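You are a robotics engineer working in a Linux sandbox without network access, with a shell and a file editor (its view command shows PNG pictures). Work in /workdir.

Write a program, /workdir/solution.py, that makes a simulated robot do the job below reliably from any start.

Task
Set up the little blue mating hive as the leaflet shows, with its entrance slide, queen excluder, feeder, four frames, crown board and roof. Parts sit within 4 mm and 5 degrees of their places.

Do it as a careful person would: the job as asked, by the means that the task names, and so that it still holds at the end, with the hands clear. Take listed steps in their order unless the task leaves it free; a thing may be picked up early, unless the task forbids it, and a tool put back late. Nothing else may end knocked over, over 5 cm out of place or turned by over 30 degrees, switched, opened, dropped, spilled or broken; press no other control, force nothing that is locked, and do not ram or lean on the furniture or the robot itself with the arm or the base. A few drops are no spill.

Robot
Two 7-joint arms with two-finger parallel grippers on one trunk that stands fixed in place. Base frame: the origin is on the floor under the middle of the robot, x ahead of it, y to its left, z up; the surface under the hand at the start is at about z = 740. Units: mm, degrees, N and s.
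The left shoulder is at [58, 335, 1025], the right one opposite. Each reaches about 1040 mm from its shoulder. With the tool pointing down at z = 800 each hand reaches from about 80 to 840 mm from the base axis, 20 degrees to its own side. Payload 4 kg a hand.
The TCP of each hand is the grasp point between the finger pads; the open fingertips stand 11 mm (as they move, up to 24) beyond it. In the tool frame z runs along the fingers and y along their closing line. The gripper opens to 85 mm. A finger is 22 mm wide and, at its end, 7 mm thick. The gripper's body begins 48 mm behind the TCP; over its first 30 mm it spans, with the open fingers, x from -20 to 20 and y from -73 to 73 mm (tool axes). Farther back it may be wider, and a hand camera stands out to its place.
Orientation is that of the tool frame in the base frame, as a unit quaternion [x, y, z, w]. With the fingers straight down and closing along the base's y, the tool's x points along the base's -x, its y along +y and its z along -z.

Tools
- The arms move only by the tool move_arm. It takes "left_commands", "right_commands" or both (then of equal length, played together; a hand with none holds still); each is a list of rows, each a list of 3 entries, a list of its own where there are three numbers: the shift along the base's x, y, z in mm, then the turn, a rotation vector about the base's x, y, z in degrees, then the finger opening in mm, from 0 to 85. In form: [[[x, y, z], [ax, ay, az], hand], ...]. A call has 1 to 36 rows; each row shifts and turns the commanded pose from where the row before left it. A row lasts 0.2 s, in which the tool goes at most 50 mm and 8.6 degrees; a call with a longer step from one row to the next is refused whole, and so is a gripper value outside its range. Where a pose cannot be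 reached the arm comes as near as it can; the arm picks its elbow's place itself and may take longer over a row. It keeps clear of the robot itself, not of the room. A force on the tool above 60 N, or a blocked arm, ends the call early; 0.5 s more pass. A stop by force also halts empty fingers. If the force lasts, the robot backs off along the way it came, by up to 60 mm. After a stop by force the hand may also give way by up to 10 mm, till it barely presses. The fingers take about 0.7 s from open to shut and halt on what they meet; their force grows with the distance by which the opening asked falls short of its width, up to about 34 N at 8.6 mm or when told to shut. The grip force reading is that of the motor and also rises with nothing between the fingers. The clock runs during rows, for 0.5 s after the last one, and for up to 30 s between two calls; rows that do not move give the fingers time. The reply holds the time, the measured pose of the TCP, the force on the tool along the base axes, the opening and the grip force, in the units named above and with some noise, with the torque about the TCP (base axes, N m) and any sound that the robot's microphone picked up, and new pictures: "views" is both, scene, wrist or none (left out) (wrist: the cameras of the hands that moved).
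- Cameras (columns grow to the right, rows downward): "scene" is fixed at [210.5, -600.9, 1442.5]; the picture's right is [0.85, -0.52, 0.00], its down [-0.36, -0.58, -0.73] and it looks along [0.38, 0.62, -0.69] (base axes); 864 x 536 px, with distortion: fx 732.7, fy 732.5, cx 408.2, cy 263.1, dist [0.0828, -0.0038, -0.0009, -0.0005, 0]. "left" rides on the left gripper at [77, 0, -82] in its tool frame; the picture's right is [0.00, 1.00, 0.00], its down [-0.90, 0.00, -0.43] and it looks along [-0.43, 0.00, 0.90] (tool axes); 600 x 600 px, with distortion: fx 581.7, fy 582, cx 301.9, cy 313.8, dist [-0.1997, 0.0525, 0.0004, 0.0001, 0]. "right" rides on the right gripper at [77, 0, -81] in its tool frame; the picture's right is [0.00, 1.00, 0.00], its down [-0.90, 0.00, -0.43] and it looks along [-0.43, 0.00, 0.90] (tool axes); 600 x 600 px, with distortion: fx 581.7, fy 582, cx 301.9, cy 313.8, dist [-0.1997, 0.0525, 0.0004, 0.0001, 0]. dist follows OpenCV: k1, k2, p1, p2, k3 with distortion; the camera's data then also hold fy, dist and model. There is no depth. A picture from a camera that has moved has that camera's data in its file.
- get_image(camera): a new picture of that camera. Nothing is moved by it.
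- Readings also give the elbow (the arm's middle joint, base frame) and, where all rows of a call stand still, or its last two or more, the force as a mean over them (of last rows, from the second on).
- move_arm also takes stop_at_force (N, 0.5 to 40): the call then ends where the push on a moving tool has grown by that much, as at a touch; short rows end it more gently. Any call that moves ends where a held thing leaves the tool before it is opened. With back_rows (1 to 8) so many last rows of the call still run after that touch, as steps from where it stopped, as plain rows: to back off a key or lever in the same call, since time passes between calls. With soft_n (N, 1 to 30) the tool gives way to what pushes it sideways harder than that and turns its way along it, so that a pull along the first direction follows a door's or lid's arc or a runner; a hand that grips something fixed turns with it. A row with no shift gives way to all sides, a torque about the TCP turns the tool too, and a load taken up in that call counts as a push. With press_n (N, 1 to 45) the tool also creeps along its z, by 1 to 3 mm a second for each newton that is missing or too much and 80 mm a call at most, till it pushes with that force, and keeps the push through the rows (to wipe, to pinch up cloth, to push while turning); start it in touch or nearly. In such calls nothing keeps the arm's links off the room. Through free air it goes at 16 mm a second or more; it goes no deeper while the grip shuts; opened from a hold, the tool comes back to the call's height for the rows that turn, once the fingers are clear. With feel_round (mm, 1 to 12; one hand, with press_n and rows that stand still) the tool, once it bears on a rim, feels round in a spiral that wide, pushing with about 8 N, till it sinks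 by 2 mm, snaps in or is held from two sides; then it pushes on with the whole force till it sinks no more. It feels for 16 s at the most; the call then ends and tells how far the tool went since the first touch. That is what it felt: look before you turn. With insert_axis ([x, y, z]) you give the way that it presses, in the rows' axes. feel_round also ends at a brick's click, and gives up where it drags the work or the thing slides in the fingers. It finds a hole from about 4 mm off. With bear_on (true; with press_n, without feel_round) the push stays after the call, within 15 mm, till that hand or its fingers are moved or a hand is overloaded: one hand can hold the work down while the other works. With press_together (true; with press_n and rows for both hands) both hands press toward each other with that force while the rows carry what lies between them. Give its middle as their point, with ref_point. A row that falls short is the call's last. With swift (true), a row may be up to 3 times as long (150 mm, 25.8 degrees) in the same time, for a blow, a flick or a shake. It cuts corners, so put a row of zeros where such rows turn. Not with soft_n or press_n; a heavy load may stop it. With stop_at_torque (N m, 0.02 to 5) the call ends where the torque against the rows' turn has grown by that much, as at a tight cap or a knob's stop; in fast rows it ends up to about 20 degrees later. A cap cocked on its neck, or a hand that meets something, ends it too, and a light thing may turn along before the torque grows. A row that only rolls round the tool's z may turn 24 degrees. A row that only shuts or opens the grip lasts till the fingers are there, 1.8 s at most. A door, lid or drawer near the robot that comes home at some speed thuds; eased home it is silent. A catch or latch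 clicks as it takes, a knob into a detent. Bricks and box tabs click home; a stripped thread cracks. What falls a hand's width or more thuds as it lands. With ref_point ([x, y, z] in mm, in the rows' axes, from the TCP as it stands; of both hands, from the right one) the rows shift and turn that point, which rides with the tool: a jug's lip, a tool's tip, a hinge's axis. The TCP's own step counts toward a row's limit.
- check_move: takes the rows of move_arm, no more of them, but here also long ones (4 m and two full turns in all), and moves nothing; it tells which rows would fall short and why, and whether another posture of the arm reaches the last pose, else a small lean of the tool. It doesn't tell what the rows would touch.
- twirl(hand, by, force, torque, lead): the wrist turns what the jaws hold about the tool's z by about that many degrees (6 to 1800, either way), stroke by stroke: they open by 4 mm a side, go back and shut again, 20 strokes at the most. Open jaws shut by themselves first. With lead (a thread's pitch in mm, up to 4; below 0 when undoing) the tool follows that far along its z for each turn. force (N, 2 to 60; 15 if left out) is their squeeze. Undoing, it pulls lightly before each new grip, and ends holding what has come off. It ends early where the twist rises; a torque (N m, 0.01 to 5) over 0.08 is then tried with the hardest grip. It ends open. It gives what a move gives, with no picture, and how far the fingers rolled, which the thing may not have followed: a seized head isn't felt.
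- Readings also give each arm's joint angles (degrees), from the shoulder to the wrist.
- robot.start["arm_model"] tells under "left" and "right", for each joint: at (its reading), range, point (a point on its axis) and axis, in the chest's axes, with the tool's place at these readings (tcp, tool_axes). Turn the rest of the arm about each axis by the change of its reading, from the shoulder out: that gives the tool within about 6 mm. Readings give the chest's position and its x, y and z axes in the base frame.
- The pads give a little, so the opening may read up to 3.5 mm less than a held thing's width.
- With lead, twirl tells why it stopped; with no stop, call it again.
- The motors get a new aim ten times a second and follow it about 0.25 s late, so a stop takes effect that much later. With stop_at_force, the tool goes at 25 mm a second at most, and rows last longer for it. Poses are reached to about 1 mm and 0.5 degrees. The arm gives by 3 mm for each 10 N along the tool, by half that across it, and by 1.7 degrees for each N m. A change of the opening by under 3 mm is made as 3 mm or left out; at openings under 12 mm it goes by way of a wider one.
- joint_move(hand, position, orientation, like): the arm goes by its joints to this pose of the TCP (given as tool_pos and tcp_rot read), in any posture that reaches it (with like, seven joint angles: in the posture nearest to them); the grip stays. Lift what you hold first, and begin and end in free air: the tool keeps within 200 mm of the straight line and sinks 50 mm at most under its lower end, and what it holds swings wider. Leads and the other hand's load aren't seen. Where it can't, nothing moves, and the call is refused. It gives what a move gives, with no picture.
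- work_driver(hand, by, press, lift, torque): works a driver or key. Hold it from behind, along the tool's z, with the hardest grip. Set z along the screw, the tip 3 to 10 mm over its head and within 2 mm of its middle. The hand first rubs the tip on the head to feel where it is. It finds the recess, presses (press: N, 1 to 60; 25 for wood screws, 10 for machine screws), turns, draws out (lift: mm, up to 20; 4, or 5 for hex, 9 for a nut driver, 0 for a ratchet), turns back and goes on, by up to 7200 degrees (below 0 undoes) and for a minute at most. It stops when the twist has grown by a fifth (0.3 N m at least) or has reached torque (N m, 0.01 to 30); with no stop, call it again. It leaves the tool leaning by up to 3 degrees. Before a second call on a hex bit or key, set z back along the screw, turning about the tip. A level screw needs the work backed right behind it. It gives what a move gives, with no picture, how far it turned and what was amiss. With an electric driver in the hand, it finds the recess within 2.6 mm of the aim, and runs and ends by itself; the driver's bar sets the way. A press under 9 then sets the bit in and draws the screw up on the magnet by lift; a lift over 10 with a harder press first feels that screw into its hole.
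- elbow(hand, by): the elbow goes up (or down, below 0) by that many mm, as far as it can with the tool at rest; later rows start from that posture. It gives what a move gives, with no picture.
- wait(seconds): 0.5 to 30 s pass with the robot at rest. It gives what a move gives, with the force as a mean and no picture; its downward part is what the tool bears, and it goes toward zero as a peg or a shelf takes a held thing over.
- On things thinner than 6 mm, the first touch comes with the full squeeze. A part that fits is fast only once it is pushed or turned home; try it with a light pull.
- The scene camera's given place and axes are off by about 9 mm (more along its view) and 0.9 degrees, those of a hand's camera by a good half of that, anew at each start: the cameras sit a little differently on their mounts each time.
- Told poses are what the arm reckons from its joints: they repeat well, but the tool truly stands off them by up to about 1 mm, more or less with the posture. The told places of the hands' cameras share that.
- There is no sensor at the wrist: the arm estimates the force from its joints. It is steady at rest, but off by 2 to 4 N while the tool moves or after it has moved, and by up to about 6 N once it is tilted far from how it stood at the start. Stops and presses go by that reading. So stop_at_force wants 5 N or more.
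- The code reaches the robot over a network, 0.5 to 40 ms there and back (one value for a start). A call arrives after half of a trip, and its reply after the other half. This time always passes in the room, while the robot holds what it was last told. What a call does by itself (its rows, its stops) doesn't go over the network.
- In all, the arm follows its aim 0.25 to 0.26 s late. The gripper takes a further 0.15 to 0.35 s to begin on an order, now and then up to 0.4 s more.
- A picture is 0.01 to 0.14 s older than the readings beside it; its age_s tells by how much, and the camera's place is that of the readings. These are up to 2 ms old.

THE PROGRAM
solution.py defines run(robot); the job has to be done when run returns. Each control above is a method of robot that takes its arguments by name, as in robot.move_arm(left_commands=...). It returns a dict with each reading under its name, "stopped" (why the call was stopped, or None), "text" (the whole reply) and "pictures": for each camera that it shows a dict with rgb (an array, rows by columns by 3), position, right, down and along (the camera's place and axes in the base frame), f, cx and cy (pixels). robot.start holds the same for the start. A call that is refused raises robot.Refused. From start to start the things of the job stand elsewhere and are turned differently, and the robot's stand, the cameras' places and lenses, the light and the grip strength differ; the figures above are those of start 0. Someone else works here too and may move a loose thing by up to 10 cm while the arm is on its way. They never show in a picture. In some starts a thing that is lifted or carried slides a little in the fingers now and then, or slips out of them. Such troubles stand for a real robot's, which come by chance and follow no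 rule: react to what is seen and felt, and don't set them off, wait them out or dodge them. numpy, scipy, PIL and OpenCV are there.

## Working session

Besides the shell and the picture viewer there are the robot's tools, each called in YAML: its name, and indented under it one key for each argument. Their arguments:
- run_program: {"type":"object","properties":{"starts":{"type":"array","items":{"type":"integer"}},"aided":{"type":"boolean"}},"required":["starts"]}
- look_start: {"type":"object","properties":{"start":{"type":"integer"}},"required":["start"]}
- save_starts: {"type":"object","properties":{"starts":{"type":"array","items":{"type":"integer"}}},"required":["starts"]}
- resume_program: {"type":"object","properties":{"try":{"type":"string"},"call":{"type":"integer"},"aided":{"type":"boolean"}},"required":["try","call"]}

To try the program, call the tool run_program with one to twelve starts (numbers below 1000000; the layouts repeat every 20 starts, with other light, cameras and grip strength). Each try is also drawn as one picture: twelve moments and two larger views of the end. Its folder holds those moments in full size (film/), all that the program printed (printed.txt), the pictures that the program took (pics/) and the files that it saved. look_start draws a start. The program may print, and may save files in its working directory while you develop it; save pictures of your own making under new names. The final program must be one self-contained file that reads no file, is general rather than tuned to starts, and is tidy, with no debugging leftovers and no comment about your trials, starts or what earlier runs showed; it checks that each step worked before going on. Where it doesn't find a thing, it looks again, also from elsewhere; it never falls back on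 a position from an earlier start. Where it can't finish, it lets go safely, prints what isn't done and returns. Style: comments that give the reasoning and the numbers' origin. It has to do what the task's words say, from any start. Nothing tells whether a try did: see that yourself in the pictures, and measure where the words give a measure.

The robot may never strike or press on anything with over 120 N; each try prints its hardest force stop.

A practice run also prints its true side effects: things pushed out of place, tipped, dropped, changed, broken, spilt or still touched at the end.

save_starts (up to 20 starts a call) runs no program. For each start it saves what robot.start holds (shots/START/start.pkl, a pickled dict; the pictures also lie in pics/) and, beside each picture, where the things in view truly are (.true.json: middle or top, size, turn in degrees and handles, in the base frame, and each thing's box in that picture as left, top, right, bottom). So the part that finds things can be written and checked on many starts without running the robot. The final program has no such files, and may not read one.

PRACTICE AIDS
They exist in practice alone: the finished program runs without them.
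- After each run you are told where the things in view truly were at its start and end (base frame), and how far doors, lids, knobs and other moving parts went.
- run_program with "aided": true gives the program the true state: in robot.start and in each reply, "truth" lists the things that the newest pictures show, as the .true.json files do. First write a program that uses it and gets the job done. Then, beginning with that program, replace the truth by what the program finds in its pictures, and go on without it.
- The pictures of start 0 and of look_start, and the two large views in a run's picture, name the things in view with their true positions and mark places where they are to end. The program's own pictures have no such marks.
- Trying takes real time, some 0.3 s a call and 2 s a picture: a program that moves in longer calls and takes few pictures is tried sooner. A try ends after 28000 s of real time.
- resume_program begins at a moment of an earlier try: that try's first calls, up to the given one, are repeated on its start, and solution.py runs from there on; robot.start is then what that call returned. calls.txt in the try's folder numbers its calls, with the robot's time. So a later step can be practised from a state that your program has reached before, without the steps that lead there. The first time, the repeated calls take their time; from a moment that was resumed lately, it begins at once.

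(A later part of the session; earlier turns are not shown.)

```bash
cd /workdir && ls && wc -l src/*.py dev/*.py && cat src/a_base.py src/b_shapes.py
```

```text
__pycache__
dev
pics
runs
shots
solution.py
src
start0
tmp
   122 src/a_base.py
   245 src/b_shapes.py
   345 src/c_view.py
   189 src/d_arm.py
   231 src/e_bench.py
   407 src/f_job.py
   114 dev/g0.py
    20 dev/g1.py
    20 dev/g2.py
    44 dev/g3.py
    22 dev/g4.py
    58 dev/harness.py
     1 dev/harness_end.py
    17 dev/m_survey.py
    54 dev/off.py
    11 dev/sheet.py
     6 dev/t1.py
    13 dev/t2.py
     8 dev/t3.py
     9 dev/t4.py
    16 dev/t5.py
    17 dev/t6.py
    35 dev/t7.py
    24 dev/t8.py
    10 dev/t9.py
    98 dev/xlib.py
  2136 total
"""Set up the blue mating hive: slide, excluder, feeder, four frames, crown board, roof.

Units are mm, degrees and N. A pose is a 4 x 4 matrix, in the base frame unless said otherwise.
"""
import collections
import functools
import itertools

import cv2
import numpy as np
from numpy.linalg import inv, norm
from scipy.spatial import ConvexHull
from scipy.spatial.transform import Rotation

TABLE = 740.0           # height of the table top, from the robot's data sheet
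BOARD = TABLE + 8.0     # the two boards that carry the parts are 8 mm thick
X, Y, Z = np.eye(3)


class Trouble(Exception):
    """A step did not work; the caller may look again and retry."""


# ---------------------------------------------------------------- geometry

def unit(v):
    return np.asarray(v, float) / norm(v)


def make_pose(rotation=np.eye(3), place=(0, 0, 0)):
    pose = np.eye(4)
    pose[:3, :3], pose[:3, 3] = rotation, place
    return pose


def shift(*step):
    return make_pose(place=np.ravel(step))


def turn(axis, angle):
    return make_pose(Rotation.from_rotvec(unit(axis) * angle, degrees=True).as_matrix())


def flat(x, y, z, yaw):
    return shift(x, y, z) @ turn(Z, yaw)


def nudge(six):
    """The pose change given by a shift and a rotation vector."""
    return make_pose(cv2.Rodrigues(np.radians(np.asarray(six[3:], float)))[0], six[:3])


def lifted(pose, height):
    return shift(0, 0, height) @ pose


def backed(tool, distance):
    """The tool drawn back along its fingers."""
    return tool @ shift(0, 0, -distance)


def rotation_vector(pose):
    return Rotation.from_matrix(pose[:3, :3]).as_rotvec(degrees=True)


def apply(pose, points):
    return np.asarray(points, float) @ pose[:3, :3].T + pose[:3, 3]


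def gap(a, b):
    """Distance and angle between two poses."""
    return norm(a[:3, 3] - b[:3, 3]), norm(rotation_vector(inv(a) @ b))


def between(a, b, part):
    """The pose that lies this part of the way from a to b."""
    step = nudge(np.r_[0, 0, 0, part * rotation_vector(inv(a) @ b)])
    return make_pose((a @ step)[:3, :3], a[:3, 3] + part * (b[:3, 3] - a[:3, 3]))


def yaw_of(pose):
    return np.degrees(np.arctan2(pose[1, 0], pose[0, 0]))


def lean_of(pose):
    return np.degrees(np.arccos(np.clip(pose[2, 2], -1, 1)))


def wrap(angle):
    return (angle + 180) % 360 - 180


def tool_pose(place, along, camera_side):
    """The tool at a place, with its fingers pointing along and its camera toward camera_side."""
    z = unit(along)
    y = unit(np.cross(z, camera_side))
    return make_pose(np.column_stack([np.cross(y, z), y, z]), place)


def all_round(count):
    """So many directions, spread evenly over the sphere."""
    z = np.linspace(-1, 1, 2 * count + 1)[1::2]
    angle = np.pi * (3 - 5 ** 0.5) * np.arange(count)
    return np.c_[np.sqrt(1 - z * z) * np.cos(angle), np.sqrt(1 - z * z) * np.sin(angle), z]


def box_distance(points, boxes):
    """Signed distance of each point from the nearest box; boxes is (n, 3 axes, low and high)."""
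    d = np.maximum(boxes[:, :, 0] - points[..., None, :], points[..., None, :] - boxes[:, :, 1])
    return (norm(np.maximum(d, 0), axis=-1) + np.minimum(d.max(-1), 0)).min(-1)


def hidden(eye, points, boxes, skin=0.4):
    """Which points are hidden from the eye. The boxes shrink by skin, so their own edges show."""
    ray = points - eye
    ray = 1 / np.where(np.abs(ray) < 1e-6, 1e-6, ray)
    blocked = np.zeros(ray.shape[:-1], bool)
    for box in boxes:
        a, b = (box[:, 0] + skin - eye) * ray, (box[:, 1] - skin - eye) * ray
        enter, leave = np.minimum(a, b).max(-1), np.maximum(a, b).min(-1)
        blocked |= (enter < leave) & (enter < 1) & (leave > 0)
    return blocked


# ---------------------------------------------------------------- the things

def wire(boxes, spacing):
    """Points along the twelve edges of each box."""
    points = []
    for box, axis in itertools.product(boxes, range(3)):
        spans = list(box)
        spans[axis] = np.linspace(*box[axis], 2 + int(np.ptp(box[axis]) / spacing))
        points += itertools.product(*spans)
    return np.unique(points, axis=0)


class Shape:
    """A rigid thing: boxes (x0, x1, y0, y1, z0, z1, colour) and the edges that show well.

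    The origin is under the middle of the thing as it stands in the hive. A search for it starts
    from the mark, a point that shows within halo pixels of the given paint from most sides.
    All sizes were measured by fitting these models to calibrated pictures.
    """

    def __init__(self, name, boxes, edges, mark, paint, halo=3, spacing=8.0):
        self.name, self.mark, self.paint, self.halo = name, np.array(mark, float), paint, halo
        self.boxes = np.array([box[:6] for box in boxes], float).reshape(-1, 3, 2)
        self.corners, self.wire = wire(self.boxes, np.inf), wire(self.boxes, spacing / 2)
        self.middle = (self.corners.min(0) + self.corners.max(0)) / 2
        points, ways = [], []
        for a, b in np.array(edges, float):
            count = max(2, int(norm(b - a) / 3))
            points += list(np.linspace(a, b, count + 2)[1:-1])
            ways += [unit(b - a)] * count
        self.edge_points, self.edge_ways = np.array(points), np.array(ways)
        skin, colours = [], []
        for box, (*_, colour) in zip(self.boxes, boxes):
            cells = [np.linspace(lo, hi, 2 * int(np.ceil((hi - lo) / spacing)) + 1)[1::2]
                     for lo, hi in box]
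            for axis, side in itertools.product(range(3), range(2)):
                face = list(itertools.product(*cells[:axis], [box[axis, side]], *cells[axis + 1:]))
                outside = np.array(face) + np.eye(3)[axis] * (side - 0.5)
                face = np.array(face)[box_distance(outside, self.boxes) > 0]
                skin += list(face)
                colours += [colour] * len(face)
        self.skin, self.colours = np.array(skin), np.array(colours)

    def resting(self, down, level):
        """A pose on a level surface in which this direction of the shape points down."""
        pose = inv(tool_pose((0, 0, 0), -np.asarray(down), (1, 0.01, 0.02)))
        return shift(0, 0, level - apply(pose, self.corners)[:, 2].min()) @ pose

    def stable_sides(self):
        """The outward directions of the sides on which the shape can lie."""
        hull, centre, sides = ConvexHull(self.corners), self.skin.mean(0), []
        for *down, depth in hull.equations:
            foot = centre - (np.dot(down, centre) + depth) * np.array(down)
            if (hull.equations @ np.r_[foot, 1]).max() < 1e-3 and all(
                    np.dot(down, other) < 0.99 for other in sides):
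                sides.append(np.array(down))
        return sides


def ring(a, b, z, corner=0.0):
    """The sides of the level rectangle +-a by +-b, without its rounded corners."""
    return ([((corner - a, s * b, z), (a - corner, s * b, z)) for s in (-1, 1)]
            + [((s * a, corner - b, z), (s * a, b - corner, z)) for s in (-1, 1)])


def posts(a, b, low, high):
    return [((s * a, t * b, low), (s * a, t * b, high)) for s in (-1, 1) for t in (-1, 1)]


def chain(*points):
    return list(zip(points, points[1:]))


def circle(x, radius, z, sides):
    angles = np.linspace(0, 2 * np.pi, sides + 1)
    return chain(*[(x + radius * np.cos(a), radius * np.sin(a), z) for a in angles])


def moved(edges, step):
    return list(np.array(edges, float) + step)


# Hive: x runs toward the feeder's end. The entrance, with its landing board and the two rails
# for the slide, is in the wall at -y.
RIM = 112.0
HIVE_OUTSIDE = [
    (-108, 108, -56, -55, 0, RIM - 1, 'blue'), (-108, 108, 55, 56, 0, RIM - 1, 'blue'),
    (-108, -107, -56, 56, 0, RIM - 1, 'blue'), (107, 108, -56, 56, 0, RIM - 1, 'blue'),
    (-80, -10, -78, -56, 0, 12, 'yellow'),
    (-70, -63, -62, -56, 12, 52, ''), (-27, -20, -62, -56, 12, 52, '')]
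HIVE_OUTLINE = (ring(108, 56, RIM) + posts(108, 56, 10, RIM)
                + chain((-80, -56, 12), (-80, -78, 12), (-10, -78, 12), (-10, -56, 12)))
HIVE = Shape('hive', HIVE_OUTSIDE + [
    (-108, 108, -55.9, -44, 0, RIM, 'wood'), (-108, 108, 44, 55.9, 0, RIM, 'wood'),
    (-107.9, -96, -55, 55, 0, RIM, 'wood'), (96, 107.9, -55, 55, 0, RIM, 'wood'),
    (-96, 96, -44, 44, 0, 12, 'wood')],
    HIVE_OUTLINE + [((x, -44, RIM), (x, 44, RIM)) for x in (-96, 96)]
    + [((48, y, RIM), (96, y, RIM)) for y in (-44, 44)]
    + [((x, y, 20), (x, y, 105)) for x in (34.3, 46.3) for y in (-39, 39)],
    (0, 0, 60), 'wood', spacing=16)

CROWN_EDGES = (ring(108, 56, 6) + circle(0, 11, 22, 12)
               + circle(-101, 3.8, 6, 6) + circle(101, 3.8, 6, 6))
CROWN = Shape('crown board', [(-108, 108, -56, 56, 0, 6, 'wood'), (-10, 10, -10, 10, 6, 23, 'wood')],
              CROWN_EDGES + ring(108, 56, 0), (0, 0, 6), 'wood', spacing=16)
COVERED_HIVE = Shape('hive', HIVE_OUTSIDE + [
    (-107, 107, -55, 55, 0, RIM, ''), (-108, 108, -56, 56, RIM, RIM + 6, 'wood'),
    (-10, 10, -10, 10, RIM + 6, RIM + 23, 'wood')],
    HIVE_OUTLINE + moved(CROWN_EDGES, (0, 0, RIM)), (0, 0, RIM + 6), 'wood', spacing=16)

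# Slide: a 2.5 mm plate with clipped lower corners; the red tab points to -y.
SLIDE = Shape('entrance slide', [
    (-20, 20, -1.25, 1.25, 0, 70, 'grey'), (-7, 7, -20.75, -1.25, 55, 70, 'red')],
    [edge for y in (-1.25, 1.25) for edge in
     chain((-20, y, 3), (-20, y, 70), (20, y, 70), (20, y, 3)) + [((-17, y, 0), (17, y, 0))]]
    + moved(ring(7, 9.75, 55, 1) + ring(7, 9.75, 70, 1), (0, -11, 0))
    + [((x, -20.75, 56), (x, -20.75, 69)) for x in (-7, 7)],
    (0, -11, 62.5), 'red', halo=25, spacing=6)

EXCLUDER = Shape('queen excluder', [(-1.5, 1.5, -43, 43, 0, 97, 'yellow')],
                 ring(1.5, 43, 97) + ring(1.5, 43, 0) + posts(1.5, 43, 0, 97),
                 (0, 0, 93), 'yellow', halo=7)

# Feeder: a slightly tapered tub with a 10 mm bar across its mouth.
FEEDER = Shape('feeder', [
    (-22.8, -21, -38, 38, 50, 96, 'green'), (21, 22.8, -38, 38, 50, 96, 'green'),
    (-19, 19, -42, -40, 50, 96, 'green'), (-19, 19, 40, 42, 50, 96, 'green'),
    (-21, 21, -5, 5, 66, 95.5, 'green'), (-20.8, 20.8, -40.1, 40.1, 0, 50, 'green')],
    ring(23.1, 42.3, 96, 5) + ring(20.7, 39.7, 96, 5) + ring(20.8, 40.1, 1, 5)
    + [((-19, y, 95.5), (19, y, 95.5)) for y in (-5, 5)], (0, 0, 93), 'green', halo=7)

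FRAME = Shape('frame', [
    (-8, 8, -50, 50, 80, 89, 'wood'), (-6, 6, -38, -31, 0, 80, 'wood'),
    (-6, 6, 31, 38, 0, 80, 'wood'), (-6, 6, -31, 31, 0, 6, 'wood'),
    (-1, 1, -31, 31, 6, 80, 'wood')],
    ring(8, 50, 89, 1) + ring(8, 50, 80, 1) + posts(6, 38, 2, 78) + ring(6, 38, 0, 1),
    (0, 0, 85), 'wood')

ROOF = Shape('roof', [
    (-122, 122, -70, 70, 43, 46, 'grey'), (-118, 118, -66, 66, 0, 43, 'blue'),
    (-40, 40, -10, 10, 46, 66, 'wood')],
    ring(122, 70, 45.5) + ring(118, 66, 0) + posts(118, 66, 1, 42) + ring(39.5, 9.6, 66, 2),
    (0, 0, 60), 'wood', spacing=16)

# The boards lie with their x along the row of frames. The fittings board carries the slide's
# stand and the racks of the four frames and the excluder.
RACKS = [shift(x, 65, 8) for x in (-105, -55, -5, 45, 105)]
PARTS_BOARD = Shape('parts board', [(-140, 140, -145, 145, 0, 8, 'any')],
                    ring(140, 145, 8), (0, 0, 8), 'any', spacing=40)
FITTINGS_BOARD = Shape('fittings board', [
    (-140, 140, -145, 145, 0, 8, 'any'), (45, 95, -83, -67, 8, 36, '')]
    + [(rack[0, 3] - 12, rack[0, 3] + 12, 38, 92, 8, 28, '') for rack in RACKS],
    ring(140, 145, 8) + moved(ring(24.7, 7.8, 36), (70, -75, 0)), (0, 0, 8), 'any', spacing=20)


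# ---------------------------------------------------------------- the hand and its grips

def fingertip(opening):
    """How far the fingertips stand beyond the TCP; they swing forward as they shut."""
    return float(np.interp(opening, (0, 15, 30, 45, 60, 72, 85),
                           (23.5, 23.8, 23.2, 21.5, 18.7, 15.5, 11)))


class Hand:
    """The hand's shape in its tool frame: body, camera and wrist, pads and finger links."""

    def __init__(self, opening):
        half, tip = opening / 2, fingertip(opening)
        body = np.reshape([(-20, 20, -45, 45, -80, -48), (-40, 40, -45, 45, -150, -80),
                           (40, 100, -25, 25, -125, -68), (-48, 100, -48, 48, -230, -150),
                           (-48, 48, -48, 48, -350, -230)], (-1, 3, 2))
        self.fingers = np.array([
            ((-x, x), sorted((side * near, side * far)), (low, high))
            for side in (-1, 1) for x, near, far, low, high in (
                (11, half, half + 7, tip - 38, tip), (11, half + 7, half + 12, tip - 36, tip - 8),
                (14, half + 1, half + 18, tip - 48, tip - 35),
                (20, half * 0.6, half * 0.7 + 43, -80, tip - 43))])
        self.boxes = np.r_[body, self.fingers]
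        self.corners = wire(self.boxes, np.inf)
        self.wire = np.r_[wire(body, 25), wire(self.fingers, 6)]


hand_shape = functools.lru_cache()(Hand)


def clearance(shape, pose, others):
    """The least distance of a shape from the (shape, pose) others; below 0 where they overlap."""
    least = np.inf
    for other, other_pose in others:
        for a, b, a_in_b in ((shape, other, inv(other_pose) @ pose),
                             (other, shape, inv(pose) @ other_pose)):
            points = apply(a_in_b, a.wire)
            near = ((points > b.corners.min(0) - 50) & (points < b.corners.max(0) + 50)).all(1)
            if near.any():
                least = min(least, box_distance(points[near], b.boxes).min())
    return least


# The tool's pose in the thing's frame, the width that it pinches, the opening with which it
# comes near, and a cost that ranks the grips.
Grip = collections.namedtuple('Grip', 'tool width opening cost')


def pinches(spot, closing, toward, width, opening, depths, swing, cost=0.0):
    """Grips whose fingertips go one of the depths past a spot.

    The fingers point toward it, or up to swing degrees off that about their closing line; the
    camera may be on either side. Straight and deep is best.
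    """
    grips = []
    for angle, depth, side in itertools.product(range(-swing, swing + 1, 10), depths, (-1, 1)):
        along = turn(closing, angle)[:3, :3] @ unit(toward)
        tool = tool_pose(spot + along * (depth - fingertip(width)), along, side * np.cross(closing, along))
        grips.append(Grip(tool, width, opening, cost + abs(angle) / 2 + 2 * (max(depths) - depth)))
    return grips


def joined(lists):
    return list(itertools.chain(*lists))


# First the grip that each part is made for, then grips for a part that lies in some other way.
GRIPS = {
    HIVE: joined(pinches((0, y, RIM), Y, -Z, 12, 40, (30,), 20) for y in (-50, 50)),
    SLIDE: pinches((0, -16, 60), X, (0, 0.57, -0.82), 14, 28, (7, 12), 20)
    + pinches((0, -11, 62), X, (0, 0.97, -0.26), 14, 28, (0, 3, 6), 20, 15)
    + joined(pinches((0, 0, z), X, -Y, 40, 52, (3, 6, 9), 70, abs(z - 32) / 2) for z in (22, 32, 44, 56))
    + joined(pinches((20 * s, 0, z), Y, -s * X, 2.5, 20, (13, 20), 40, abs(z - 24) / 2)
             for s in (-1, 1) for z in (12, 24, 36)),
    EXCLUDER: pinches((0, 0, 97), X, -Z, 3, 26, (16,), 30)
    + joined(pinches(EXCLUDER.middle - reach * way, X, way, 3, 20, (10, 18), 40, 30)
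             for way, reach in ((Y, 43), (-Y, 43), (Z, 48.5))),
    FEEDER: pinches((0, 0, 95.5), Y, -Z, 10, 32, (12, 20), 50)
    + joined(pinches(FEEDER.middle - reach * way, X, way, 44, 66, (28,), 20, 30)
             for way, reach in ((Y, 42), (-Y, 42), (Z, 48))),
    FRAME: pinches((0, 0, 89), X, -Z, 16, 38, (6.5, 8.5), 30)
    + joined(pinches((0, 0, z), Y, way, 76, 85, (2, 5), 30, 30) for way in (X, -X) for z in (20, 42))
    + joined(pinches(FRAME.middle - reach * way, X, way, 12, 32, (12,), 30, 30)
             for way, reach in ((Y, 38), (-Y, 38), (Z, 44.5))),
    CROWN: pinches((0, 0, 23), X, -Z, 22, 50, (11, 14), 20)
    + pinches((0, 0, 23), Y, -Z, 22, 50, (11, 14), 20, 15)
    + joined(pinches((0, 56 * s, 3), Z, -s * Y, 6, 26, (20,), 30, 30) for s in (-1, 1)),
    ROOF: pinches((0, 0, 66), Y, -Z, 20, 50, (13, 17), 20)}
```

```bash
cd /workdir && cat src/d_arm.py src/e_bench.py
```

```text
# ---------------------------------------------------------------- the arms

CAMERA_PLACE = np.array([77.0, 0.0, -82.0])     # in the tool frame, from the data sheet
CAMERA_ALONG = unit([-0.43, 0.0, 0.90])
TOUCH = 8.0     # N; a push counts as a touch only well above the force estimate's 2 to 4 N error


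class Arm:
    """One arm: what it can reach, its moves and its camera."""

    def __init__(self, robot, side):
        self.robot, self.side = robot, side
        self.sign = 1 if side == 'left' else -1
        model = robot.start['arm_model'][side]
        points = np.array(model['point']) + robot.start['chest position']
        self.shoulder = np.r_[points[0, :2], points[1, 2]]
        self.upper, self.fore = norm(points[3] - points[1]), norm(points[5] - points[3])
        self.hand = norm(np.subtract(model['tcp'], model['point'][5]))
        self.limits = np.array(model['range'])
        self.mount_error, self.whites = np.eye(4), []
        self.other = self.load = None   # the other arm; the Thing in this hand
        self.note(robot.start)
        self.aim, self.jaw = self.pose, 85.0

    def note(self, reply):
        side = self.side
        self.pose = make_pose(Rotation.from_quat(reply[side + '_tcp_rot']).as_matrix(),
                              reply[side + '_tool_pos'])
        self.opening, self.joints = reply[side + '_opening'], reply[side + '_joint angles']
        self.force = np.array(reply[side + '_force'])
        if self.load:
            self.load.pose = self.pose @ self.load.in_hand

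    @property
    def shape(self):
        return hand_shape(round(self.opening))

    def posture(self, pose):
        """Joint angles that reach the pose with the elbow up, and the degrees they have to spare."""
        reach = pose[:3, 3] - self.hand * pose[:3, 2] - self.shoulder
        bend = np.arccos(np.clip((reach @ reach - self.upper ** 2 - self.fore ** 2)
                                 / (2 * self.upper * self.fore), -1, 1))
        swing = np.arctan2(reach[1], reach[0])
        pitch = (np.arctan2(norm(reach[:2]), reach[2])
                 - np.arctan2(self.fore * np.sin(bend), self.upper + self.fore * np.cos(bend)))
        forearm = turn(Z, np.degrees(swing)) @ turn(Y, np.degrees(pitch + bend))
        wrist = (inv(forearm) @ pose @ turn(Z, 180))[:3, :3]
        joints = np.degrees([-self.sign * swing, pitch, 0, bend,
                             self.sign * np.arctan2(wrist[1, 2], wrist[0, 2]),
                             np.arccos(np.clip(wrist[2, 2], -1, 1)),
                             self.sign * np.arctan2(wrist[2, 1], -wrist[2, 0])])
        # A nearly straight elbow or wrist counts as a limit too: the arm loses a freedom there.
        spare = min(*(joints - self.limits[:, 0]), *(self.limits[:, 1] - joints),
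                    joints[3] - 18, joints[5] - 12)
        return joints, spare

    def spare(self, *poses):
        return min(self.posture(pose)[1] for pose in poses)

    def move(self, *poses, opening=None, step=40.0, swing=7.0, **options):
        """Go in straight lines through the poses. Returns why it stopped early, or None."""
        self.jaw, rows = self.jaw if opening is None else opening, []
        for pose in poses:
            way = pose[:3, 3] - self.aim[:3, 3]
            roll = rotation_vector(pose @ inv(self.aim))
            count = int(max(1, np.ceil(norm(way) / step), np.ceil(norm(roll) / swing)))
            rows += [[(way / count).tolist(), (roll / count).tolist(), float(self.jaw)]] * count
            self.aim = pose
        for i in range(0, len(rows), 36):
            reply = self.robot.move_arm(**{self.side + '_commands': rows[i:i + 36]}, **options)
            self.note(reply)
            if reply['stopped']:
                self.aim = self.pose
                return reply['stopped']
        distance, angle = gap(self.pose, self.aim)
        if distance > 5 or angle > 3:
            self.aim = self.pose
            return 'fell short'
        return None

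    def trimmed(self, pose):
        """The aim that brings the tool to a near pose; the joints' friction leaves it 1 mm off."""
        return pose @ inv(self.pose) @ self.aim

    def settle(self, pose):
        """Go exactly to a pose near by."""
        for _ in range(3):
            distance, angle = gap(self.pose, pose)
            if distance > 0.5 or angle > 0.25:
                stopped = self.move(self.trimmed(pose), step=10, swing=3)
                if stopped:
                    raise Trouble(f'the {self.side} arm was stopped: {stopped}')

    def feel_to(self, goal, step=4.0):
        """Go slowly along a straight line until a touch. Returns why it stopped early, or None.

        The line is cut into stretches, and each makes up for the error of the one before.
        """
        start, length = self.pose, gap(self.pose, goal)[0]
        for part in [d / length for d in (4, length - 18) if 3 < d < length - 3] + [1]:
            stopped = self.move(self.trimmed(between(start, goal, part)),
                                step=step, swing=2, stop_at_force=TOUCH)
            if stopped:
                return stopped
        return None

    def grip(self, opening):
        self.move(self.aim, opening=opening)

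    def outline(self):
        """The corners of the hand and of its load, in the tool frame."""
        corners = self.shape.corners
        if self.load:
            corners = np.r_[corners, apply(self.load.in_hand, self.load.shape.corners)]
        return corners

    def over(self, pose, level):
        """The pose, raised so that hand and load are above a level."""
        return lifted(pose, max(0, level - apply(pose, self.outline())[:, 2].min()))

    def route(self, start, goal):
        """Poses from start to goal that roll the way that the last joint allows, or None."""
        for extra in (0, 360, -360):
            # Tip the fingers' axis over directly, and roll about it by what is left.
            axis = np.cross(start[:3, 2], goal[:3, 2])
            tip = np.degrees(np.arctan2(norm(axis), start[:3, 2] @ goal[:3, 2]))
            axis = axis if norm(axis) > 1e-6 else X
            roll = yaw_of(inv(turn(axis, tip) @ start) @ goal) + extra
            count = int(2 + max(gap(start, goal)[0] / 40, np.hypot(tip, roll) / 7))
            poses = [make_pose((turn(axis, tip * t) @ start @ turn(Z, roll * t))[:3, :3],
                               start[:3, 3] + t * (goal[:3, 3] - start[:3, 3]))
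                     for t in np.linspace(0, 1, count)]
            joints, spare = zip(*map(self.posture, poses))
            if (abs(roll) < 355 and min(spare) > min(0, spare[0], spare[-1]) - 1
                    and np.abs(np.diff(joints, axis=0)).max() < 30):
                return poses[1:]
        return None

    def swing_to(self, pose):
        """Go by the joints into the elbow-up posture; for free air only."""
        like = np.clip(self.posture(pose)[0], self.limits[:, 0], self.limits[:, 1])
        try:
            reply = self.robot.joint_move(
                hand=self.side, position=pose[:3, 3].tolist(), like=like.tolist(),
                orientation=Rotation.from_matrix(pose[:3, :3]).as_quat().tolist())
        except self.robot.Refused as refusal:
            raise Trouble(f'the {self.side} arm found no way: {refusal}')
        self.note(reply)
        self.aim = self.pose
        return reply['stopped']

    def travel(self, goal, level):
        """Go up, across above a level, and down to a pose."""
        start, above = self.over(self.aim, level), self.over(goal, level)
        usual = np.abs(self.posture(self.pose)[0] - self.joints).max() < 50
        route = self.route(start, above) if usual else None
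        step = 25 if self.load else 45
        stopped = self.move(start, *[self.over(pose, level) for pose in route or ()], step=step)
        if stopped == 'fell short' or not (stopped or route):
            # A joint move may sink by 50 mm on its way.
            self.move(self.over(self.aim, level + 60))
            stopped = self.swing_to(self.over(goal, level + 60))
        if not stopped and gap(self.aim, goal)[0] > 1:
            stopped = self.move(goal, step=20)
        if stopped:
            raise Trouble(f'the {self.side} arm was stopped: {stopped}')

    def view(self):
        return View(self.robot.get_image(camera=self.side)['pictures'][self.side], self)

    def heading(self, point):
        """The direction in which a point lies from the shoulder, in degrees."""
        return np.degrees(np.arctan2(point[1] - self.shoulder[1], point[0] - self.shoulder[0]))

    def looking_at(self, point, distance, side, tilt, lean):
        """A tool pose whose camera looks at a point.

        The camera stands off toward the heading side, tilt degrees from the vertical; with the
        fingers straight down that is 25. The whole hand then leans outward by lean, for reach.
        """
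        outward = turn(Z, self.heading(point))[:3, 0]
        pose = (turn(np.cross(outward, Z), lean)
                @ tool_pose((0, 0, 0), -Z, turn(Z, side)[:3, 0]) @ turn(Y, 25 - tilt))
        return shift(point - apply(pose, CAMERA_PLACE + distance * CAMERA_ALONG)) @ pose

    def rest_pose(self):
        return tool_pose((400, self.sign * 470, 1050), -Z, X)


# ---------------------------------------------------------------- what is where

class Thing:
    """A thing on the table, as far as it is known.

    A part has a seat, its pose in the hive. Its lead lists the offsets from the seat at which it
    is lined up by sight on its way in.
    """

    def __init__(self, shape, seat=None, lead=()):
        self.shape, self.name, self.seat, self.lead = shape, shape.name, seat, lead
        self.pose = self.in_hand = self.grip = None
        self.seated = False

    def seats(self, hive):
        """Its seats in the base frame: all parts but the slide fit either way round."""
        return [hive @ self.seat @ turn(Z, yaw) for yaw in (0, 180)[:1 if self.shape is SLIDE else 2]]

    def lining_up(self, hive, seat):
        return [shift(hive[:3, :3] @ offset) @ seat for offset in self.lead]


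class Bench:
    """The two arms and all things on the table; finds and follows them with the hands' cameras."""

    def __init__(self, robot):
        self.left, self.right = self.arms = Arm(robot, 'left'), Arm(robot, 'right')
        self.left.other, self.right.other = self.right, self.left
        self.hive = Thing(HIVE)
        self.fittings_board, self.parts_board = Thing(FITTINGS_BOARD), Thing(PARTS_BOARD)
        # Each first lead brings the part's foot about 14 mm over what it has to pass. The slide
        # comes down outside the wall and then in over its rails, 40 mm above its seat.
        self.slide = Thing(SLIDE, shift(-45.2, -58.1, 12), [(0, -12, 114), (0, -4, 50)])
        self.excluder = Thing(EXCLUDER, shift(40.3, 0, 12), [(0, 0, 112)])
        self.feeder = Thing(FEEDER, shift(71.2, 0, 12), [(0, 0, 114)])
        self.frames = [Thing(FRAME, shift(x, 0, 21), [(0, 0, 105)]) for x in (-76, -45, -14, 17)]
        self.crown = Thing(CROWN, shift(0, 0, RIM), [(0, 0, 24)])
        self.roof = Thing(ROOF, shift(0, 0, 92), [(0, 0, 57)])
        self.parts = [self.slide, self.excluder, self.feeder, *self.frames, self.crown, self.roof]
        self.things = [self.hive, self.fittings_board, self.parts_board, *self.parts]

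    def scene(self, *without):
        """Shape and pose of all known things but these."""
        return [(t.shape, t.pose) for t in self.things if t.pose is not None and t not in without
                and not (t is self.crown and t.seated)]

    def top(self):
        """A level 13 mm above all that stands on the table."""
        tops = [apply(pose, shape.corners)[:, 2].max()
                for shape, pose in self.scene(self.left.load, self.right.load)]
        return max([TABLE + RIM + 1, *tops]) + 13

    def put_hive(self, pose):
        """Note the hive's pose; the parts in it go along."""
        for part in self.parts:
            if part.seated:
                part.pose = pose @ inv(self.hive.pose) @ part.pose
        self.hive.pose = pose

    def room(self, tool, opening, *without):
        """How far a hand at this pose stays from the table, the leaflet and the things."""
        hand = hand_shape(opening)
        x, _, z = apply(tool, hand.corners).T
        least = min(z.min() - TABLE, clearance(hand, tool, self.scene(*without)))
        if self.fittings_board.pose is not None:
            # The leaflet's easel stands behind the boards; it leans back by 30 degrees, 265 high.
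            ahead = self.fittings_board.pose[0, 3] + 165 - x
            least = min(least, np.maximum(0.87 * ahead + 0.5 * (z - TABLE), z - TABLE - 265).min())
        return least

    # ------------------------------------------------------------ moving about

    def go(self, arm, goal):
        """Travel to a pose; the other arm makes way first if it is idle and in the way."""
        other = arm.other
        way = [arm.over(between(arm.pose, goal, part), self.top()) for part in np.linspace(0.2, 1, 5)]
        if not other.load and min(clearance(arm.shape, pose, [(other.shape, other.pose)])
                                  for pose in [*way, goal]) < 30:
            self.rest(other)
        arm.travel(goal, self.top())

    def rest(self, arm):
        if gap(arm.pose, arm.rest_pose())[0] > 20:
            arm.travel(arm.rest_pose(), self.top())

    def take_viewpoint(self, arm, point, distance, side=None, tilt=0, avoid=()):
        """Bring the camera to the free viewpoint that is nearest to the one asked for.

        side is the camera's heading from the point; left out, it is on the arm's far side.
        """
        side = arm.heading(point) if side is None else side
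        if arm.other.load:
            avoid = [*avoid, (arm.other.shape, arm.other.pose)]
        choices = itertools.product(range(-20, 51, 10), (0, 40, 90), (0, -20, 20, -45, 45))
        for lean, farther, aside in sorted(choices, key=lambda c: abs(c[0]) + c[1] / 4 + abs(c[2]) / 2):
            pose = arm.looking_at(np.asarray(point, float), distance + farther, side + aside, tilt, lean)
            if (arm.spare(pose, arm.over(pose, self.top())) > 5 and self.room(pose, 85) > 25
                    and apply(pose, hand_shape(85).corners)[:, 2].min() > self.top() - 30
                    and clearance(hand_shape(85), pose, avoid) > 35):
                if gap(arm.pose, pose)[0] > 2:
                    arm.jaw = 85.0
                    self.go(arm, pose)
                return True
        return False

    def look(self, arm, point, distance, *angles):
        """Pictures of a point, one for each (side from the arm's far side, tilt) in reach."""
        return [arm.view() for side, tilt in angles or [(0, 0)]
                if self.take_viewpoint(arm, point, distance, arm.heading(point) + side, tilt)]

    def nearer_arm(self, point):
        free = [arm for arm in self.arms if not arm.load]
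        return min(free, key=lambda arm: norm(point[:2] - arm.shoulder[:2]))

    # ------------------------------------------------------------ finding things

    def accept(self, thing, pose, shares):
        """Take a fitted pose as the thing's if the pictures bear it out and no twin is there."""
        edges, paint = shares
        twins = [t for t in self.frames if t is not thing and t.pose is not None and thing in self.frames]
        if edges < 0.7 or paint < (0.15 if thing.shape in (SLIDE, EXCLUDER) else 0.45) or any(
                clearance(FRAME, pose, [(FRAME, twin.pose)]) < -2 for twin in twins):
            return False
        if thing is self.hive:
            self.put_hive(flat(*pose[:2, 3], TABLE, yaw_of(pose)) if lean_of(pose) < 1.2 else pose)
        else:
            thing.pose = pose
        return True

    def follow(self, thing, views, spread, stray=None):
        """Find a thing again within spread of where it is thought to be."""
        if thing.pose is None or not views:
            return False
        return self.accept(thing, *track(thing.shape, views, thing.pose, spread, self.scene(thing), stray))

    def spot(self, thing, views, centre, radius, fallen=False):
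        """Search pictures for a thing: as it stands, or else lying in any way."""
        shape, blockers = thing.shape, self.scene(thing)
        level = TABLE if thing in (self.hive, self.fittings_board, self.parts_board) else BOARD
        step = 10 if shape is SLIDE else 5
        yaws = range(0, 360 if fallen or shape in (SLIDE, HIVE, COVERED_HIVE) else 180, step)
        if shape in (FITTINGS_BOARD, PARTS_BOARD):
            yaws = range(-120, -59, 3)
        kinds = [([shift(0, 0, level)], yaws)]
        if shape is SLIDE or fallen:
            kinds = [([shape.resting(down, level - 3) for down in shape.stable_sides()], yaws)]
        if fallen:
            kinds.append(([shape.resting(down, level) for down in all_round(60)], range(0, 360, 15)))
        return any(self.accept(thing, *found) for rests, yaws in kinds if views
                   for found in search(shape, views, rests, centre, radius, blockers, yaws))

    def find(self, thing, near=None):
        """Look for a thing near where it was, then all over the table; end with a close look."""
        near = np.r_[(apply(thing.pose, thing.shape.middle) if near is None else near)[:2], BOARD + 30]
        grid = [np.array([x, y, BOARD + 30]) for x in (440, 660) for y in (-480, -240, 0, 240, 480)]
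        for point in [near] + sorted(grid, key=lambda p: norm(p - near)):
            arm = self.nearer_arm(point)
            views = self.look(arm, point, 400, (0, 0), (90, 25), (-90, 25))
            movable = thing in self.parts
            if ((self.follow(thing, views, (10, 10, 10, 8, 8, 8)) or self.spot(thing, views, point, 200)
                 or (movable and self.spot(thing, views, point, 200, fallen=True)))
                    and self.confirm(thing)):
                return
        thing.pose = None if movable else thing.pose
        raise Trouble(f'the {thing.name} was not found')

    def confirm(self, thing):
        """Look at a thing closely from two or three sides."""
        point = apply(thing.pose, thing.shape.middle)
        distance = 220 + 0.8 * np.ptp(thing.shape.corners, axis=0).max()
        views = self.look(self.nearer_arm(point), point, distance, (0, 0), (100, 30), (-100, 30))
        return self.follow(thing, views, (5, 5, 5, 4, 4, 4))

    def see_hive(self, views):
        """Update the hive's pose and tie the views to it, which cancels each camera's own error."""
        if not self.follow(self.hive, views, (8, 8, 1, 0.4, 0.4, 3)):
            before = self.hive.pose
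            if not self.spot(self.hive, views, before[:3, 3], 130):
                self.find(self.hive)
            if gap(before, self.hive.pose)[0] > 12:
                return False
        for view in views:
            seen = refine(self.hive.shape, [view], self.hive.pose, (2, 2, 2, 0.4, 0.4, 0.6),
                          self.scene(self.hive), (5, 3, 2))
            view.correction = self.hive.pose @ inv(seen) @ view.correction
        return True

    def survey(self):
        """Calibrate both cameras on the hive and find all things."""
        self.rest(self.left)
        for point in ((560, 0, TABLE + 60), (480, 100, TABLE + 60), (600, -150, TABLE + 60)):
            point = np.array(point)
            if self.spot(self.hive, self.look(self.right, point, 430), point, 230) and all(
                    self.calibrated(arm) for arm in (self.right, self.left)):
                break
        else:
            raise Trouble('the hive was not found')
        self.rest(self.left)

        # The fittings lie to the right of the hive, the crown board and the roof to its left.
        point = np.array([540, self.hive.pose[1, 3] - 300, BOARD])
        if not self.spot(self.fittings_board, self.look(self.right, point, 480), point, 200):
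            self.find(self.fittings_board, point)
        board = self.fittings_board.pose
        point = board[:3, 3] + (0, 0, 30)
        views = self.look(self.right, point, 400, (100, 20), (0, 0), (-100, 20))
        racked = [*self.frames, self.excluder]
        for part, rack in zip(racked, RACKS):
            part.pose = board @ rack
        lost = [part for part in racked if not self.follow(part, views, (4, 6, 1, 2, 1, 2))]
        for part in [self.feeder, *lost, self.slide]:
            if not (self.spot(part, views, point, 230) and (part is not self.slide or self.confirm(part))):
                self.find(part, point)

        point = point + (0, 585, 0)
        views = self.look(self.left, point, 430, (0, 0), (100, 20))
        for thing in (self.roof, self.crown, self.parts_board):
            if not self.spot(thing, views, point, 100 if thing is self.parts_board else 230):
                self.find(thing, point)

    def calibrated(self, arm):
        point = self.hive.pose[:3, 3] + (0, 0, 90)
        # Views from two distances tell a shifted camera from a turned one.
        views = joined(self.look(arm, point, distance, angles) for distance, angles in (
            (330, (115, 25)), (200, (0, 15)), (280, (-115, 25))))
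        pose = calibrate(arm, views, self.hive.pose) if len(views) > 1 else self.hive.pose
        # Only the grooves and the landing board tell the hive's two ends apart.
        ways = [(way, support(HIVE, views, way)) for way in (pose, pose @ turn(Z, 180))]
        return self.accept(self.hive, *max(ways, key=lambda way: way[1][0]))
```

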